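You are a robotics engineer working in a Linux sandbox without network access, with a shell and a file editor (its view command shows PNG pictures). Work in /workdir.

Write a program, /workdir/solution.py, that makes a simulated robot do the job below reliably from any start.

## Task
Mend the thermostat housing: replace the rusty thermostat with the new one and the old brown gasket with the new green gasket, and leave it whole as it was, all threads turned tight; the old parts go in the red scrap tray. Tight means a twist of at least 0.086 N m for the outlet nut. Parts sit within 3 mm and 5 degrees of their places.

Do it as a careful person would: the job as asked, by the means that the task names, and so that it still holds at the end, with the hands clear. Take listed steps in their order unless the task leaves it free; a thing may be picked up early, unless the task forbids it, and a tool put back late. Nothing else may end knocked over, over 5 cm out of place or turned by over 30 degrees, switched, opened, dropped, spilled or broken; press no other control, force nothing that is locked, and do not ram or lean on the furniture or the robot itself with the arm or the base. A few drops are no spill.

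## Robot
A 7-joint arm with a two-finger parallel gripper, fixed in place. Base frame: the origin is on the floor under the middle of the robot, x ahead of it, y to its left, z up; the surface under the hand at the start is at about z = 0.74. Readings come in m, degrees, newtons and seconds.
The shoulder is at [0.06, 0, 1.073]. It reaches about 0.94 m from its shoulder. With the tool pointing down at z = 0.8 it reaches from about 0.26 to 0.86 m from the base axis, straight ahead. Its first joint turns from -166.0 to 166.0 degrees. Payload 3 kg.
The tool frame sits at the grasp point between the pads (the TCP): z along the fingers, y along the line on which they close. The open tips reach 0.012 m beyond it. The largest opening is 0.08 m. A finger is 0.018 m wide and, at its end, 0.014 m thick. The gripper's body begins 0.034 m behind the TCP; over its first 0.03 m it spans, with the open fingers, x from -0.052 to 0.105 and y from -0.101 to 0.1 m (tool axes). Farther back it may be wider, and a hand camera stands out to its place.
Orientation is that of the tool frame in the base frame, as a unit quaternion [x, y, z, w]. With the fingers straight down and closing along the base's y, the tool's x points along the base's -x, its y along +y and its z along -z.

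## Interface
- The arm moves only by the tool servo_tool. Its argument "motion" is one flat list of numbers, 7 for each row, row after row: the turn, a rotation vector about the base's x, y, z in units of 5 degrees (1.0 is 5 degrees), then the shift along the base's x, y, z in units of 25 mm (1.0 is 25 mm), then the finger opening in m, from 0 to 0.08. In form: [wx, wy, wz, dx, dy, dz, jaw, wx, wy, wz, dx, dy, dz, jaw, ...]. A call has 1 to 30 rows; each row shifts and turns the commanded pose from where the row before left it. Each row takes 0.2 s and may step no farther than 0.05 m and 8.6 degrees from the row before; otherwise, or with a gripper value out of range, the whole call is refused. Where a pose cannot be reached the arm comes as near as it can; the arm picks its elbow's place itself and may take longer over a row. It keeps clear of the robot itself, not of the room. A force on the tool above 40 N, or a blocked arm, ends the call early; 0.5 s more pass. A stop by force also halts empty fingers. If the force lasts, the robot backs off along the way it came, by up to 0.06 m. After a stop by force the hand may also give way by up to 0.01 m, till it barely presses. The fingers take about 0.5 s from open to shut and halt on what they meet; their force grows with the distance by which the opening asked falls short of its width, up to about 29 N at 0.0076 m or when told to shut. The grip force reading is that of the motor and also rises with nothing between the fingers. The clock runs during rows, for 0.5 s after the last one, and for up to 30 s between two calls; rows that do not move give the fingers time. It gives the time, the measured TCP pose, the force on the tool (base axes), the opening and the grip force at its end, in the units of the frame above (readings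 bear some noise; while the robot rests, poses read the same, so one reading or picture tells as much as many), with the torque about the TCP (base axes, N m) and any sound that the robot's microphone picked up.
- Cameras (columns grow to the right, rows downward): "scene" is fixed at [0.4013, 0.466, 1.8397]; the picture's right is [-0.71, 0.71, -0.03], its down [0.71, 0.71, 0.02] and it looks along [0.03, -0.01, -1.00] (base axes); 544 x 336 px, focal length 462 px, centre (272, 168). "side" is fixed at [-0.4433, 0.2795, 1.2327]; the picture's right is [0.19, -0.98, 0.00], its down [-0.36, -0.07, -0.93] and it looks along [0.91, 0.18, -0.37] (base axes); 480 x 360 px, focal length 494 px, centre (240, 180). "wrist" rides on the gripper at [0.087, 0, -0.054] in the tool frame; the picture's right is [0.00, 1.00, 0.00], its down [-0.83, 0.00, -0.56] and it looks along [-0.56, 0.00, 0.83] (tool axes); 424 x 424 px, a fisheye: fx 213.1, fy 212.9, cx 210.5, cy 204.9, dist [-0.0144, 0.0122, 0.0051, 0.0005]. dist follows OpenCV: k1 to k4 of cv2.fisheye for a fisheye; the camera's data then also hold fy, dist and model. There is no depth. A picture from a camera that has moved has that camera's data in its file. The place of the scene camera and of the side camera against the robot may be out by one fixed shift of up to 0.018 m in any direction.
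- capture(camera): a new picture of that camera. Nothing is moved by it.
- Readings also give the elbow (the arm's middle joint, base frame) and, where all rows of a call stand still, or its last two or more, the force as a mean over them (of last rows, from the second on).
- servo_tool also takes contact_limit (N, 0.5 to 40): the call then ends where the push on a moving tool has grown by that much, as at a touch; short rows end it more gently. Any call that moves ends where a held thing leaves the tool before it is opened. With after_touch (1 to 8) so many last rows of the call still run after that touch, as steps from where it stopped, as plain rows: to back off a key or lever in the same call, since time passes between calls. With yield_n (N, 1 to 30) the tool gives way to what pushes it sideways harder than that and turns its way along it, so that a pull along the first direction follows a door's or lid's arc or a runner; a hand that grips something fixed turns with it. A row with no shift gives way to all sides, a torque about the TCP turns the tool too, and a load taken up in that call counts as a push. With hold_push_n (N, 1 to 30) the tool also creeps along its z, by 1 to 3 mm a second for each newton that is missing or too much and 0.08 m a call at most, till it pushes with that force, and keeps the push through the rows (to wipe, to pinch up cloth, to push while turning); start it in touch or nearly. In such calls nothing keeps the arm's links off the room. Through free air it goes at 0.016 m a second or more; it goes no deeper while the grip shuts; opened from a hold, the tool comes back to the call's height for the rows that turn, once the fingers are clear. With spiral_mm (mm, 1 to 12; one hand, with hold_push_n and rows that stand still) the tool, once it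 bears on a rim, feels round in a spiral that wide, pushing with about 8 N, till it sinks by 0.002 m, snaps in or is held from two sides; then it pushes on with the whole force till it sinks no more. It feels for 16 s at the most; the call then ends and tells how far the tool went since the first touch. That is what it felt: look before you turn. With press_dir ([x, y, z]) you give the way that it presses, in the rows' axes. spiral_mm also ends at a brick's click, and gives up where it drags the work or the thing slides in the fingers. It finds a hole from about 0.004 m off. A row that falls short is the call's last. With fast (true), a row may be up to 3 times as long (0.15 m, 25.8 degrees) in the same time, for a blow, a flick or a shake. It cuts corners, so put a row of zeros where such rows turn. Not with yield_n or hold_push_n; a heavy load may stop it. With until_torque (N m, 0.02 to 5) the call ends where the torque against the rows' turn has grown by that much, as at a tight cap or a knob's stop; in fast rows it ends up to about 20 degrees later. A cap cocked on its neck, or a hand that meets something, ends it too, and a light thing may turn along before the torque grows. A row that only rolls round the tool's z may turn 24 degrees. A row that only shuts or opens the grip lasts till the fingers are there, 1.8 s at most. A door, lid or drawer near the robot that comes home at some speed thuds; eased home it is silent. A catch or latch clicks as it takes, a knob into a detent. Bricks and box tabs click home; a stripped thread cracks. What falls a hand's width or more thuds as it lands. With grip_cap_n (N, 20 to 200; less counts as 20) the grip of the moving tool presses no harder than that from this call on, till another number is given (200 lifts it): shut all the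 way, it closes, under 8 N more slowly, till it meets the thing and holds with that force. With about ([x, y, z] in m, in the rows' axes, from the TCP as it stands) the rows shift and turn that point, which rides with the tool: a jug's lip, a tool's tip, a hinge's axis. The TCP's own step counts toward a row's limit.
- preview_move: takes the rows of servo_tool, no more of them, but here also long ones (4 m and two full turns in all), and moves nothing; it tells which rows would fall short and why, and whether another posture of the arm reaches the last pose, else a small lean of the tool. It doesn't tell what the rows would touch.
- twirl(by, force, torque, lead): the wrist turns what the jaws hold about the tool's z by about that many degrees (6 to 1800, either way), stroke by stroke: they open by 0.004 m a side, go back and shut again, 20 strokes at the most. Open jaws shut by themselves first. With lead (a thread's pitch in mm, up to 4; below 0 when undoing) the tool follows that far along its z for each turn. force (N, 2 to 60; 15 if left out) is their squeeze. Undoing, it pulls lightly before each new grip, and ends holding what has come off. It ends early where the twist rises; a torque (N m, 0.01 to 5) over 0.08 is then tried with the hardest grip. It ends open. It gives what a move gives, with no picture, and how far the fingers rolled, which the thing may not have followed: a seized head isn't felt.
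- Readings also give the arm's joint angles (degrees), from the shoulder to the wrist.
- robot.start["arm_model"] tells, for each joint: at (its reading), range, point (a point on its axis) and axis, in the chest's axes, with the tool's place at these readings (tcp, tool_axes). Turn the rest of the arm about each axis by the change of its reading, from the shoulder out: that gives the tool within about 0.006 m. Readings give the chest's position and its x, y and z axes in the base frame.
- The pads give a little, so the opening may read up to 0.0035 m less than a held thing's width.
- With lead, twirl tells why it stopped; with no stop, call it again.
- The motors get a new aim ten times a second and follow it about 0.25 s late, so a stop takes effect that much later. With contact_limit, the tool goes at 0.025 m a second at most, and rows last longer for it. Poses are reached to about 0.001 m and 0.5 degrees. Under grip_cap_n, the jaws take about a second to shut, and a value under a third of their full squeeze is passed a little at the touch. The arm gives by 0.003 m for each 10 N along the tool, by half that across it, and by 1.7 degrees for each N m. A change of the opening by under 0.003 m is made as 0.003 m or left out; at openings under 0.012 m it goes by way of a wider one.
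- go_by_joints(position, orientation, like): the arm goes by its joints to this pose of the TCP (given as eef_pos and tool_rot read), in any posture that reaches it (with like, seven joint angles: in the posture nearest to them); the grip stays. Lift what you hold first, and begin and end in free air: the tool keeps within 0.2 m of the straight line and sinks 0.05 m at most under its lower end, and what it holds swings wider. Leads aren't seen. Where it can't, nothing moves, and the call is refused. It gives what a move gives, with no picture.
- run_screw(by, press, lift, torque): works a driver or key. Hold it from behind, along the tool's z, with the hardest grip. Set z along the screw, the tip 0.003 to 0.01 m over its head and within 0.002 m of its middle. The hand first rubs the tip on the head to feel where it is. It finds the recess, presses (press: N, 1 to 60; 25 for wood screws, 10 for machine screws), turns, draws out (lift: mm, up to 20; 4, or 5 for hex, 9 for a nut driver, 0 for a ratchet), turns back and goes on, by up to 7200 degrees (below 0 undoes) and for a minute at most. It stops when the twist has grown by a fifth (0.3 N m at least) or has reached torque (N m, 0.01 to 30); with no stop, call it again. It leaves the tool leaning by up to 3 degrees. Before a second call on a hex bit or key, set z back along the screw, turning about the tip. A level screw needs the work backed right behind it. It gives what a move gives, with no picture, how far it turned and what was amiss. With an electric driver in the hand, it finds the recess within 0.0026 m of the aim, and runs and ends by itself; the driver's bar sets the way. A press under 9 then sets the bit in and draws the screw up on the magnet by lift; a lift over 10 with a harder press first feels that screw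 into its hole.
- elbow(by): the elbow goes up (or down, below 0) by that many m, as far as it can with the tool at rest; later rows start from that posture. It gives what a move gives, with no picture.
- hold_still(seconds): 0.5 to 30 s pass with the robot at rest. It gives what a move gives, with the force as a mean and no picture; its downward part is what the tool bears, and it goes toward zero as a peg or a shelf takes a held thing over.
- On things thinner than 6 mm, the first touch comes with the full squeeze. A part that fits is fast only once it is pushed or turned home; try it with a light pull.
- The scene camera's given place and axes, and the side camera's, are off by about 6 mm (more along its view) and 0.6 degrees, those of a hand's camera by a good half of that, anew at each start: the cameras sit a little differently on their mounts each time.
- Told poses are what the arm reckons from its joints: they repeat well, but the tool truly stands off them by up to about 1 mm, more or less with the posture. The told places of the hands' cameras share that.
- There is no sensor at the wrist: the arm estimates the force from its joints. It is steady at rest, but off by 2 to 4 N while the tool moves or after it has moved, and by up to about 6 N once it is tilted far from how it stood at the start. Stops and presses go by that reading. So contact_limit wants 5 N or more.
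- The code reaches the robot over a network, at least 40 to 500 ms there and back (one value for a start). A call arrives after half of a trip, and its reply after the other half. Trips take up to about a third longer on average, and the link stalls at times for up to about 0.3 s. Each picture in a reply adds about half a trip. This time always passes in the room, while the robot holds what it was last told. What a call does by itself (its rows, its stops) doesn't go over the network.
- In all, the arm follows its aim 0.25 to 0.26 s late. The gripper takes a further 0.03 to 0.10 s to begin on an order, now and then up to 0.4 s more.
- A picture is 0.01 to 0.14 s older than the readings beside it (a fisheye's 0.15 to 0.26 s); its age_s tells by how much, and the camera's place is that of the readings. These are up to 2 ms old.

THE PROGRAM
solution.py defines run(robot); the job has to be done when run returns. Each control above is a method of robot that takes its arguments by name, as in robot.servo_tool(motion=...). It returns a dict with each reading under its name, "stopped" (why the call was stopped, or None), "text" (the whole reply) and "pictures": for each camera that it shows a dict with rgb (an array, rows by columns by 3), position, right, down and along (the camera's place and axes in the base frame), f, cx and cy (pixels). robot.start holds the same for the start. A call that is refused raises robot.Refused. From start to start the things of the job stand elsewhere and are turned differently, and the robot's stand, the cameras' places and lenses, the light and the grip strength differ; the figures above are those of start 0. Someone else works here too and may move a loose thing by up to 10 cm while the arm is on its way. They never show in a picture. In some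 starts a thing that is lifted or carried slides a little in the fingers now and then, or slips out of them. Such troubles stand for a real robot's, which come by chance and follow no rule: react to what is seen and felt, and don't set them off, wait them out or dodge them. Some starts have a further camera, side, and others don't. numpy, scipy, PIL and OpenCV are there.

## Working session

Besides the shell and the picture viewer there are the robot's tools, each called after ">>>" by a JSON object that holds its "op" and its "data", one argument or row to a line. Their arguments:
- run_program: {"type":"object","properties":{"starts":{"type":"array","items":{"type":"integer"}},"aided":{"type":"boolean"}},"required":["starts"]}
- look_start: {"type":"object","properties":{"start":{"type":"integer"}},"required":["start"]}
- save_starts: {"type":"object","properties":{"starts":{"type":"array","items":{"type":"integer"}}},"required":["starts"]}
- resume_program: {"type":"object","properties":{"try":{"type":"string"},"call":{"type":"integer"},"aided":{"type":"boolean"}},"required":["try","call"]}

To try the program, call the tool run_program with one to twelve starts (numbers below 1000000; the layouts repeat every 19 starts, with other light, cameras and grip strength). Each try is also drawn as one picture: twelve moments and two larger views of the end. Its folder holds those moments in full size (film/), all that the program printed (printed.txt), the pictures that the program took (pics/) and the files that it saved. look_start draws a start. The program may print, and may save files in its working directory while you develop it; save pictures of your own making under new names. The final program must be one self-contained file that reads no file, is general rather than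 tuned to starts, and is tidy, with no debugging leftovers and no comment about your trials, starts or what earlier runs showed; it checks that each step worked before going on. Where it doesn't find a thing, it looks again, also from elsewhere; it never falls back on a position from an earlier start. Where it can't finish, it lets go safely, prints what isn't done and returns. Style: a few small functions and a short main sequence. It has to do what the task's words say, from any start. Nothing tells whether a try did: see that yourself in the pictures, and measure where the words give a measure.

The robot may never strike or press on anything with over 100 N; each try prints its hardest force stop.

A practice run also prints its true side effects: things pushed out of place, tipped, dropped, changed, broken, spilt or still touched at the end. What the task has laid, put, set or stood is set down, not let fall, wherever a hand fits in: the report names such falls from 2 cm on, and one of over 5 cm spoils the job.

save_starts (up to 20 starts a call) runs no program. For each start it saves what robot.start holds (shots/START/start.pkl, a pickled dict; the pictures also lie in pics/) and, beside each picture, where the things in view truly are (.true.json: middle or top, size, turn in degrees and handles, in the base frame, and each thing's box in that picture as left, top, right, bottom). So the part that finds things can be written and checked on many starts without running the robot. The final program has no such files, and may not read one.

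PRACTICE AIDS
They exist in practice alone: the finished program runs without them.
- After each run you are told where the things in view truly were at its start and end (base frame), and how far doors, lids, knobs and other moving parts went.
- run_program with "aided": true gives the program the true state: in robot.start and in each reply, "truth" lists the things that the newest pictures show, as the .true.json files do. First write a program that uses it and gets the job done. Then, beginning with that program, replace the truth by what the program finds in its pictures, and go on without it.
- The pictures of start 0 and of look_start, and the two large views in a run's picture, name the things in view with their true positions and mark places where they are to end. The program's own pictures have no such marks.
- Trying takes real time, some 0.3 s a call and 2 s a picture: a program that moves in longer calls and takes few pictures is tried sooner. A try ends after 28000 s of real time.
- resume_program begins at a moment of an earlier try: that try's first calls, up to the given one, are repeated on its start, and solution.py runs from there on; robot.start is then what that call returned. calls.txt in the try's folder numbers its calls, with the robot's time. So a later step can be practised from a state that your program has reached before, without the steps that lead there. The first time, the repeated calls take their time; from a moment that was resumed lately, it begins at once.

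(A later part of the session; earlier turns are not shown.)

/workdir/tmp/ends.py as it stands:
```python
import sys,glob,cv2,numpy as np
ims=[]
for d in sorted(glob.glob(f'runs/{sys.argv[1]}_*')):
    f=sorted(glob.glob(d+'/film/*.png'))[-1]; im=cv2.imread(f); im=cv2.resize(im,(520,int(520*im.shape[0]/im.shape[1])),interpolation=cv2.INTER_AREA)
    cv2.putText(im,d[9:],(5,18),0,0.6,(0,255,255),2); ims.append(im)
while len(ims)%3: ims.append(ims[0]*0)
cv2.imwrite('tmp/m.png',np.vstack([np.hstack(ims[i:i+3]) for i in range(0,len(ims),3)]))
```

>>> {"op": "run_program", "data": {
  "starts": [224,225,226,227,228,229,230,231,232,233,234,235],
  "aided": false
}}

```text
start 224: the program ran to its end; ended at 1665 s after 941 calls; force stops 0; side effects: none; picture: runs/061_start224/film.png
truly, at the start (base frame, m): new thermostat middle [0.41, 0.248, 0.765], turned -43.0 degrees; new green gasket middle [0.652, 0.23, 0.749], turned 118.0 degrees; water outlet middle [0.445, 0.516, 0.85], turned -45.0 degrees; outlet nut middle [0.409, 0.553, 0.829], turned -45.0 degrees; outlet nut middle [0.482, 0.479, 0.829], turned -45.0 degrees; old brown gasket middle [0.438, 0.509, 0.819], turned -45.0 degrees; red scrap tray inside top [0.24, 0.721, 0.744], turned -45.0 degrees
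truly, at the end (base frame, m): new thermostat middle [0.446, 0.516, 0.805], turned -45.0 degrees; new green gasket middle [0.438, 0.509, 0.819], turned -45.0 degrees; water outlet middle [0.445, 0.515, 0.85], turned -45.0 degrees; outlet nut middle [0.409, 0.553, 0.829], turned 76.0 degrees; outlet nut middle [0.482, 0.479, 0.829], turned -161.0 degrees; rusty thermostat middle [0.288, 0.677, 0.769], turned 60.0 degrees; old brown gasket middle [0.209, 0.753, 0.753], turned 30.0 degrees; red scrap tray inside top [0.24, 0.721, 0.744], turned -45.0 degrees; red scrap tray middle [0.24, 0.721, 0.755], turned -45.0 degrees; leaflet middle [0.633, 0.698, 0.873], turned -34.0 degrees
While trying to take out the rusty thermostat: the part slipped out of the fingers.
While trying to fit and tighten the right nut: the fingers missed the right nut.
The thermostat and the gasket are replaced, both nuts are tight and the old parts lie in the tray.

start 225: the program ran to its end; ended at 1698 s after 872 calls; force stops 0; side effects: none; picture: runs/061_start225/film.png
truly, at the start (base frame, m): new thermostat middle [0.598, 0.467, 0.765], turned -174.0 degrees; new green gasket middle [0.556, 0.195, 0.749], turned -55.0 degrees; water outlet middle [0.445, 0.516, 0.85], turned -45.0 degrees; outlet nut middle [0.409, 0.553, 0.829], turned -45.0 degrees; outlet nut middle [0.482, 0.479, 0.829], turned -45.0 degrees; rusty thermostat middle [0.445, 0.516, 0.805], turned -45.0 degrees; old brown gasket middle [0.438, 0.509, 0.819], turned -45.0 degrees; red scrap tray inside top [0.24, 0.721, 0.744], turned -45.0 degrees; thermostat rest middle [0.552, 0.354, 0.756], turned -45.0 degrees
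truly, at the end (base frame, m): new thermostat middle [0.445, 0.516, 0.805], turned 135.0 degrees; new green gasket middle [0.438, 0.509, 0.819], turned -45.0 degrees; water outlet middle [0.445, 0.516, 0.85], turned -45.0 degrees; outlet nut middle [0.409, 0.553, 0.829], turned 76.0 degrees; outlet nut middle [0.482, 0.479, 0.829], turned 17.0 degrees; rusty thermostat middle [0.292, 0.683, 0.767], turned -41.0 degrees; old brown gasket middle [0.208, 0.754, 0.753], turned 29.0 degrees; red scrap tray inside top [0.241, 0.722, 0.744], turned -45.0 degrees; red scrap tray middle [0.241, 0.722, 0.755], turned -45.0 degrees; leaflet middle [0.632, 0.713, 0.873], turned -50.0 degrees
The thermostat and the gasket are replaced, both nuts are tight and the old parts lie in the tray.

start 226: the program ran to its end; ended at 1360 s after 874 calls; force stops 0; side effects: none; picture: runs/061_start226/film.png
truly, at the start (base frame, m): new thermostat middle [0.386, 0.463, 0.765], turned -60.0 degrees; new green gasket middle [0.706, 0.55, 0.749], turned 7.0 degrees; water outlet middle [0.41, 0.622, 0.85], turned -45.0 degrees; outlet nut middle [0.373, 0.659, 0.829], turned -45.0 degrees; outlet nut middle [0.447, 0.585, 0.829], turned -45.0 degrees; old brown gasket middle [0.403, 0.615, 0.819], turned -45.0 degrees; red scrap tray inside top [0.205, 0.827, 0.744], turned -45.0 degrees
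truly, at the end (base frame, m): new thermostat middle [0.41, 0.622, 0.805], turned -45.0 degrees; new green gasket middle [0.403, 0.614, 0.819], turned -45.0 degrees; water outlet middle [0.41, 0.622, 0.85], turned -45.0 degrees; outlet nut middle [0.373, 0.659, 0.829], turned 69.0 degrees; outlet nut middle [0.447, 0.585, 0.829], turned 10.0 degrees; rusty thermostat middle [0.278, 0.807, 0.769], turned -90.0 degrees; old brown gasket middle [0.206, 0.829, 0.753], turned 30.0 degrees; red scrap tray inside top [0.205, 0.828, 0.744], turned -45.0 degrees; red scrap tray middle [0.205, 0.828, 0.755], turned -45.0 degrees; leaflet middle [0.547, 0.887, 0.873], turned -64.0 degrees; thermostat rest middle [0.516, 0.46, 0.756], turned -45.0 degrees
The thermostat and the gasket are replaced, both nuts are tight and the old parts lie in the tray.

start 227: the program ran to its end; ended at 1414 s after 880 calls; force stops 0; side effects: none; picture: runs/061_start227/film.png
truly, at the start (base frame, m): new thermostat middle [0.797, -0.265, 0.765], turned -141.0 degrees; new green gasket middle [0.51, -0.503, 0.749], turned 48.0 degrees; water outlet middle [0.63, -0.05, 0.85], turned -90.0 degrees; outlet nut middle [0.63, 0.002, 0.829], turned -90.0 degrees; outlet nut middle [0.63, -0.102, 0.829], turned -90.0 degrees; old brown gasket middle [0.619, -0.05, 0.819], turned -90.0 degrees; red scrap tray inside top [0.63, 0.24, 0.744], turned -90.0 degrees; thermostat rest middle [0.59, -0.24, 0.756], turned -90.0 degrees
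truly, at the end (base frame, m): new thermostat middle [0.63, -0.051, 0.805], turned -90.0 degrees; new green gasket middle [0.619, -0.049, 0.819], turned -90.0 degrees; water outlet middle [0.629, -0.05, 0.85], turned -90.0 degrees; outlet nut middle [0.63, 0.002, 0.829], turned -94.0 degrees; outlet nut middle [0.63, -0.102, 0.829], turned -32.0 degrees; rusty thermostat middle [0.631, 0.307, 0.769], turned 180.0 degrees; old brown gasket middle [0.631, 0.196, 0.753], turned -150.0 degrees; red scrap tray inside top [0.63, 0.24, 0.744], turned -90.0 degrees; red scrap tray middle [0.63, 0.24, 0.755], turned -90.0 degrees; leaflet middle [0.922, 0.068, 0.873], turned -106.0 degrees
The thermostat and the gasket are replaced, both nuts are tight and the old parts lie in the tray.

start 228: the program ran to its end; ended at 1538 s after 866 calls; force stops 0; side effects: none; picture: runs/061_start228/film.png
truly, at the start (base frame, m): new thermostat middle [0.335, 0.357, 0.765], turned 130.0 degrees; new green gasket middle [0.65, 0.204, 0.749], turned 30.0 degrees; water outlet middle [0.481, 0.481, 0.85], turned -45.0 degrees; outlet nut middle [0.444, 0.518, 0.829], turned -45.0 degrees; outlet nut middle [0.518, 0.444, 0.829], turned -45.0 degrees; old brown gasket middle [0.473, 0.473, 0.819], turned -45.0 degrees; red scrap tray inside top [0.276, 0.686, 0.744], turned -45.0 degrees
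truly, at the end (base frame, m): new thermostat middle [0.48, 0.481, 0.805], turned 135.0 degrees; new green gasket middle [0.473, 0.473, 0.819], turned -45.0 degrees; water outlet middle [0.481, 0.481, 0.85], turned -45.0 degrees; outlet nut middle [0.444, 0.518, 0.829], turned 72.0 degrees; outlet nut middle [0.518, 0.444, 0.829], turned 12.0 degrees; rusty thermostat middle [0.324, 0.64, 0.769], turned -150.0 degrees; old brown gasket middle [0.245, 0.719, 0.753], turned 30.0 degrees; red scrap tray inside top [0.276, 0.686, 0.744], turned -45.0 degrees; red scrap tray middle [0.276, 0.686, 0.755], turned -45.0 degrees; leaflet middle [0.634, 0.681, 0.873], turned -33.0 degrees
The thermostat and the gasket are replaced, both nuts are tight and the old parts lie in the tray.

start 229: the program ran to its end; ended at 1297 s after 860 calls; force stops 0; side effects: none; picture: runs/061_start229/film.png
truly, at the start (base frame, m): new thermostat middle [0.735, -0.228, 0.765], turned 168.0 degrees; new green gasket middle [0.562, -0.385, 0.749], turned -90.0 degrees; water outlet middle [0.63, -0.05, 0.85], turned -90.0 degrees; outlet nut middle [0.63, 0.002, 0.829], turned -90.0 degrees; outlet nut middle [0.63, -0.102, 0.829], turned -90.0 degrees; rusty thermostat middle [0.63, -0.05, 0.805], turned -90.0 degrees; old brown gasket middle [0.619, -0.05, 0.819], turned -90.0 degrees; red scrap tray inside top [0.63, 0.24, 0.744], turned -90.0 degrees; thermostat rest middle [0.59, -0.24, 0.756], turned -90.0 degrees; leaflet middle [0.872, 0.075, 0.873], turned -99.0 degrees
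truly, at the end (base frame, m): new thermostat middle [0.63, -0.05, 0.805], turned -90.0 degrees; new green gasket middle [0.62, -0.051, 0.819], turned -90.0 degrees; water outlet middle [0.63, -0.05, 0.85], turned -90.0 degrees; outlet nut middle [0.63, 0.002, 0.829], turned -29.0 degrees; outlet nut middle [0.63, -0.102, 0.829], turned -29.0 degrees; rusty thermostat middle [0.631, 0.174, 0.769], turned -180.0 degrees; old brown gasket middle [0.63, 0.284, 0.753], turned -30.0 degrees; red scrap tray inside top [0.63, 0.24, 0.744], turned -90.0 degrees; red scrap tray middle [0.63, 0.24, 0.755], turned -90.0 degrees; leaflet middle [0.872, 0.075, 0.873], turned -99.0 degrees
The thermostat and the gasket are replaced, both nuts are tight and the old parts lie in the tray.

start 230: the program ran to its end; ended at 1362 s after 867 calls; force stops 0; side effects: none; picture: runs/061_start230/film.png
truly, at the start (base frame, m): new thermostat middle [0.342, 0.596, 0.765], turned -6.0 degrees; new green gasket middle [0.572, 0.244, 0.749], turned -57.0 degrees; water outlet middle [0.481, 0.622, 0.85], turned -45.0 degrees; outlet nut middle [0.444, 0.659, 0.829], turned -45.0 degrees; outlet nut middle [0.518, 0.585, 0.829], turned -45.0 degrees; old brown gasket middle [0.473, 0.615, 0.819], turned -45.0 degrees; red scrap tray inside top [0.276, 0.827, 0.744], turned -45.0 degrees
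truly, at the end (base frame, m): new thermostat middle [0.481, 0.622, 0.805], turned -45.0 degrees; new green gasket middle [0.473, 0.615, 0.819], turned -45.0 degrees; water outlet middle [0.481, 0.622, 0.85], turned -45.0 degrees; outlet nut middle [0.444, 0.659, 0.829], turned 131.0 degrees; outlet nut middle [0.518, 0.585, 0.829], turned 12.0 degrees; rusty thermostat middle [0.348, 0.809, 0.769], turned -120.0 degrees; old brown gasket middle [0.291, 0.816, 0.753], turned 30.0 degrees; red scrap tray inside top [0.275, 0.829, 0.744], turned -45.0 degrees; red scrap tray middle [0.275, 0.829, 0.755], turned -45.0 degrees; thermostat rest middle [0.587, 0.46, 0.756], turned -45.0 degrees
The thermostat and the gasket are replaced, both nuts are tight and the old parts lie in the tray.

start 231: the program ran to its end; ended at 1472 s after 867 calls; force stops 0; side effects: none; picture: runs/061_start231/film.png
truly, at the start (base frame, m): new thermostat middle [0.489, 0.448, 0.765], turned 19.0 degrees; new green gasket middle [0.82, 0.154, 0.749], turned -150.0 degrees; water outlet middle [0.587, 0.516, 0.85], turned -45.0 degrees; outlet nut middle [0.55, 0.553, 0.829], turned -45.0 degrees; outlet nut middle [0.624, 0.479, 0.829], turned -45.0 degrees; old brown gasket middle [0.579, 0.509, 0.819], turned -45.0 degrees; red scrap tray inside top [0.382, 0.721, 0.744], turned -45.0 degrees; thermostat rest middle [0.693, 0.354, 0.756], turned -45.0 degrees
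truly, at the end (base frame, m): new thermostat middle [0.587, 0.516, 0.805], turned 135.0 degrees; new green gasket middle [0.58, 0.508, 0.819], turned -45.0 degrees; water outlet middle [0.587, 0.516, 0.85], turned -45.0 degrees; outlet nut middle [0.55, 0.553, 0.829], turned 77.0 degrees; outlet nut middle [0.624, 0.479, 0.829], turned 18.0 degrees; rusty thermostat middle [0.429, 0.675, 0.769], turned -150.0 degrees; old brown gasket middle [0.351, 0.753, 0.753], turned 30.0 degrees; red scrap tray inside top [0.382, 0.721, 0.744], turned -45.0 degrees; red scrap tray middle [0.382, 0.721, 0.755], turned -45.0 degrees
The thermostat and the gasket are replaced, both nuts are tight and the old parts lie in the tray.

start 232: the program ran to its end; ended at 1539 s after 868 calls; force stops 0; side effects: none; picture: runs/061_start232/film.png
truly, at the start (base frame, m): new thermostat middle [0.747, 0.337, 0.765], turned -12.0 degrees; new green gasket middle [0.651, 0.241, 0.749], turned -86.0 degrees; water outlet middle [0.445, 0.516, 0.85], turned -45.0 degrees; outlet nut middle [0.409, 0.553, 0.829], turned -45.0 degrees; outlet nut middle [0.482, 0.479, 0.829], turned -45.0 degrees; old brown gasket middle [0.438, 0.509, 0.819], turned -45.0 degrees; red scrap tray inside top [0.24, 0.721, 0.744], turned -45.0 degrees
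truly, at the end (base frame, m): new thermostat middle [0.445, 0.516, 0.805], turned 135.0 degrees; new green gasket middle [0.439, 0.508, 0.819], turned -45.0 degrees; water outlet middle [0.444, 0.516, 0.85], turned -45.0 degrees; outlet nut middle [0.409, 0.553, 0.829], turned 73.0 degrees; outlet nut middle [0.482, 0.479, 0.829], turned 12.0 degrees; rusty thermostat middle [0.287, 0.676, 0.769], turned -90.0 degrees; old brown gasket middle [0.21, 0.753, 0.753], turned 29.0 degrees; red scrap tray inside top [0.24, 0.721, 0.744], turned -45.0 degrees; red scrap tray middle [0.24, 0.721, 0.755], turned -45.0 degrees
The thermostat and the gasket are replaced, both nuts are tight and the old parts lie in the tray.

start 233: the program ran to its end; ended at 1988 s after 1059 calls; force stops 0; side effects: none; picture: runs/061_start233/film.png
truly, at the start (base frame, m): new thermostat middle [0.546, 0.48, 0.765], turned 52.0 degrees; new green gasket middle [0.726, 0.389, 0.749], turned 180.0 degrees; water outlet middle [0.41, 0.552, 0.85], turned -45.0 degrees; outlet nut middle [0.373, 0.588, 0.829], turned -45.0 degrees; outlet nut middle [0.447, 0.515, 0.829], turned -45.0 degrees; old brown gasket middle [0.403, 0.544, 0.819], turned -45.0 degrees; red scrap tray inside top [0.205, 0.757, 0.744], turned -45.0 degrees
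truly, at the end (base frame, m): new thermostat middle [0.41, 0.552, 0.805], turned 135.0 degrees; new green gasket middle [0.403, 0.544, 0.819], turned -45.0 degrees; water outlet middle [0.41, 0.552, 0.85], turned -45.0 degrees; outlet nut middle [0.373, 0.588, 0.829], turned 12.0 degrees; outlet nut middle [0.447, 0.515, 0.829], turned 74.0 degrees; rusty thermostat middle [0.25, 0.71, 0.769], turned -30.0 degrees; old brown gasket middle [0.175, 0.788, 0.753], turned 30.0 degrees; red scrap tray inside top [0.205, 0.757, 0.744], turned -45.0 degrees; red scrap tray middle [0.205, 0.757, 0.755], turned -45.0 degrees; leaflet middle [0.56, 0.757, 0.873], turned -29.0 degrees
While trying to take off the water outlet: the part slipped out of the fingers.
While trying to fit and tighten the left nut: the part slipped out of the fingers.
While trying to fit and tighten the left nut: the part slipped out of the fingers.
The thermostat and the gasket are replaced, both nuts are tight and the old parts lie in the tray.

start 234: the program ran to its end; ended at 1414 s after 884 calls; force stops 0; side effects: none; picture: runs/061_start234/film.png
truly, at the start (base frame, m): new thermostat middle [0.655, 0.535, 0.765], turned -138.0 degrees; new green gasket middle [0.578, 0.189, 0.749], turned 114.0 degrees; water outlet middle [0.445, 0.516, 0.85], turned -45.0 degrees; outlet nut middle [0.409, 0.553, 0.829], turned -45.0 degrees; outlet nut middle [0.482, 0.479, 0.829], turned -45.0 degrees; old brown gasket middle [0.438, 0.509, 0.819], turned -45.0 degrees; red scrap tray inside top [0.24, 0.721, 0.744], turned -45.0 degrees; thermostat rest middle [0.552, 0.354, 0.756], turned -45.0 degrees
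truly, at the end (base frame, m): new thermostat middle [0.445, 0.516, 0.805], turned -45.0 degrees; new green gasket middle [0.437, 0.509, 0.819], turned -45.0 degrees; water outlet middle [0.445, 0.516, 0.85], turned -45.0 degrees; outlet nut middle [0.409, 0.553, 0.829], turned 77.0 degrees; outlet nut middle [0.482, 0.479, 0.829], turned 19.0 degrees; rusty thermostat middle [0.288, 0.676, 0.769], turned -120.0 degrees; old brown gasket middle [0.209, 0.753, 0.753], turned 30.0 degrees; red scrap tray inside top [0.24, 0.721, 0.744], turned -45.0 degrees; red scrap tray middle [0.24, 0.721, 0.755], turned -45.0 degrees; leaflet middle [0.64, 0.812, 0.873], turned -47.0 degrees
The thermostat and the gasket are replaced, both nuts are tight and the old parts lie in the tray.

start 235: the program ran to its end; ended at 1553 s after 872 calls; force stops 0; side effects: none; picture: runs/061_start235/film.png
truly, at the start (base frame, m): new thermostat middle [0.668, -0.318, 0.765], turned -97.0 degrees; new green gasket middle [0.673, -0.154, 0.749], turned 154.0 degrees; water outlet middle [0.58, 0.0, 0.85], turned -90.0 degrees; outlet nut middle [0.58, 0.052, 0.829], turned -90.0 degrees; outlet nut middle [0.58, -0.052, 0.829], turned -90.0 degrees; rusty thermostat middle [0.58, 0.0, 0.805], turned -90.0 degrees; old brown gasket middle [0.569, 0.0, 0.819], turned -90.0 degrees; red scrap tray inside top [0.58, 0.29, 0.744], turned -90.0 degrees
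truly, at the end (base frame, m): new thermostat middle [0.581, 0.0, 0.805], turned -90.0 degrees; new green gasket middle [0.569, -0.001, 0.819], turned -90.0 degrees; water outlet middle [0.58, 0.0, 0.85], turned -91.0 degrees; outlet nut middle [0.58, 0.052, 0.829], turned -95.0 degrees; outlet nut middle [0.58, -0.052, 0.829], turned -35.0 degrees; rusty thermostat middle [0.551, 0.348, 0.769], turned -120.0 degrees; old brown gasket middle [0.58, 0.245, 0.753], turned 180.0 degrees; red scrap tray inside top [0.58, 0.29, 0.744], turned -90.0 degrees; red scrap tray middle [0.58, 0.29, 0.755], turned -90.0 degrees
The thermostat and the gasket are replaced, both nuts are tight and the old parts lie in the tray.
```

```bash
cd /workdir; python tmp/ends.py 061; cmp solution.py tmp/solution_061.py && echo same; ls runs/061_start224
```

```text
same
calls.txt
film
film.png
pics
printed.txt
solution.py
```

View /workdir/tmp/m.png

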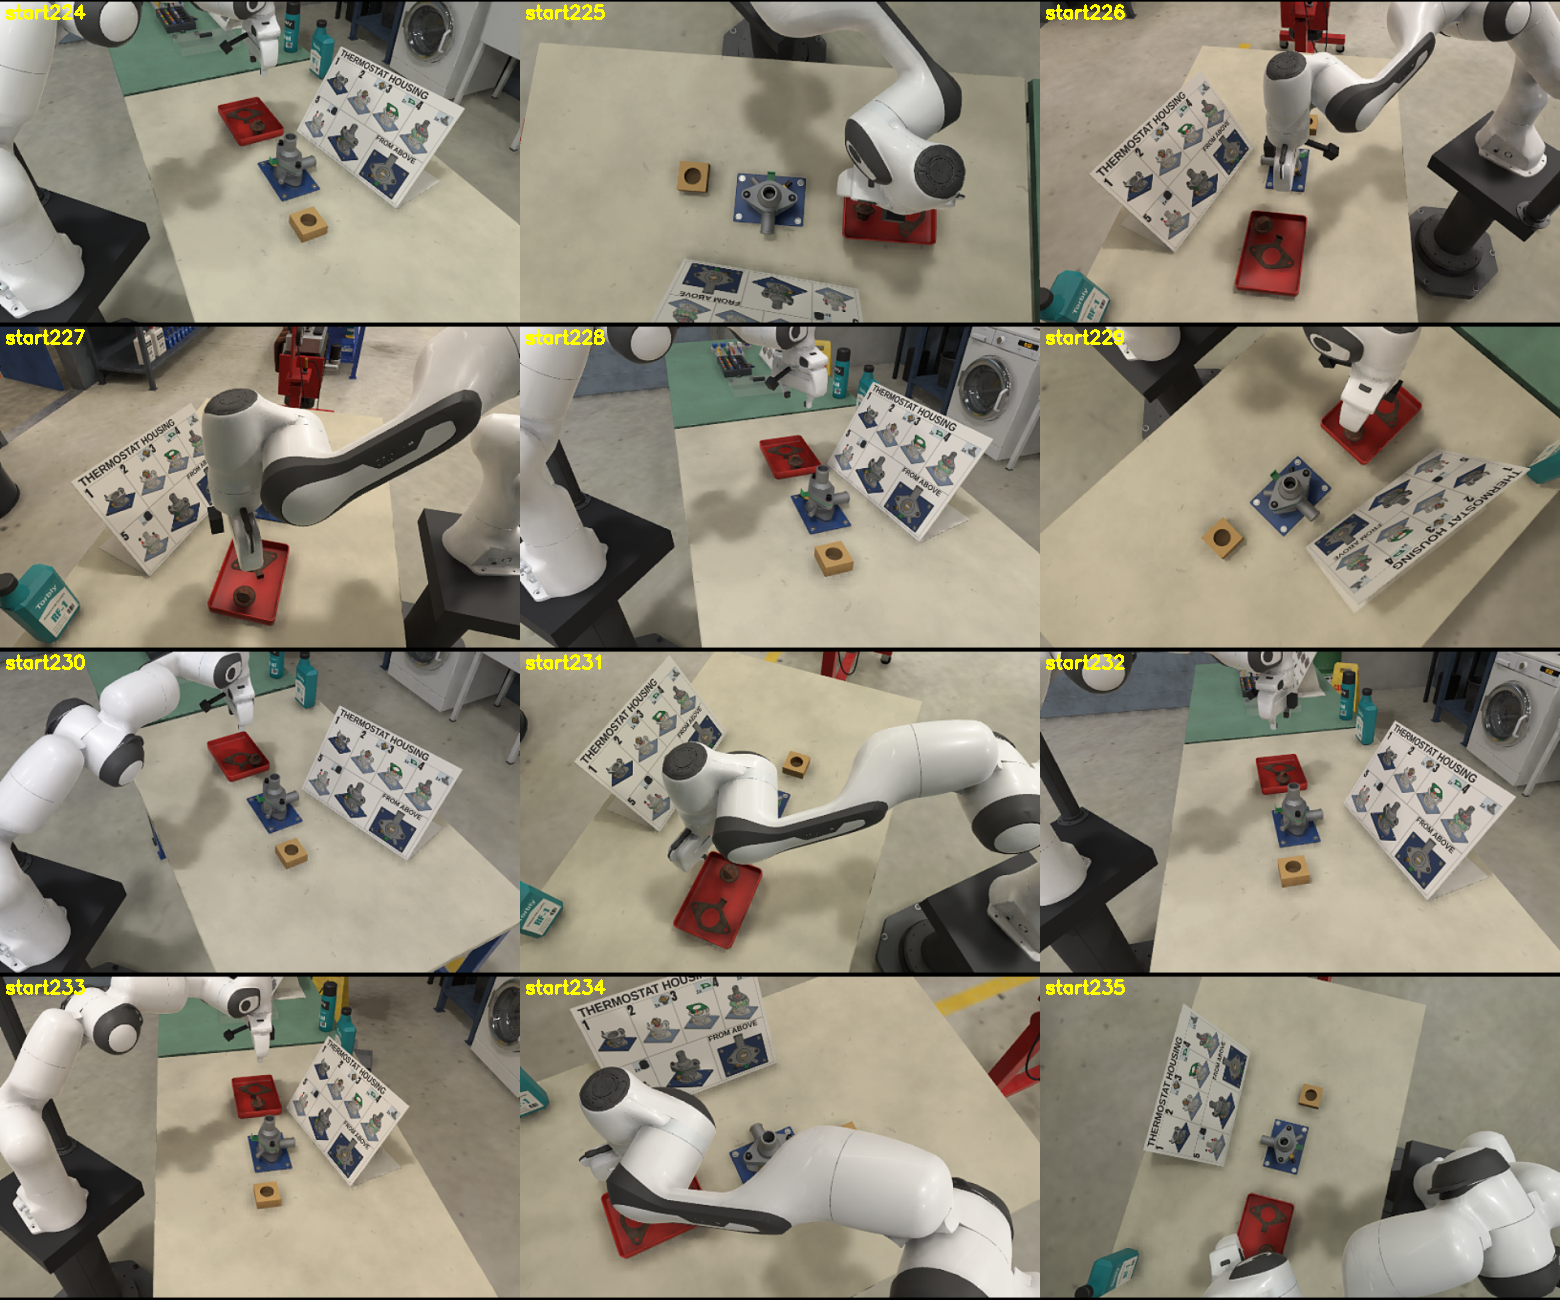

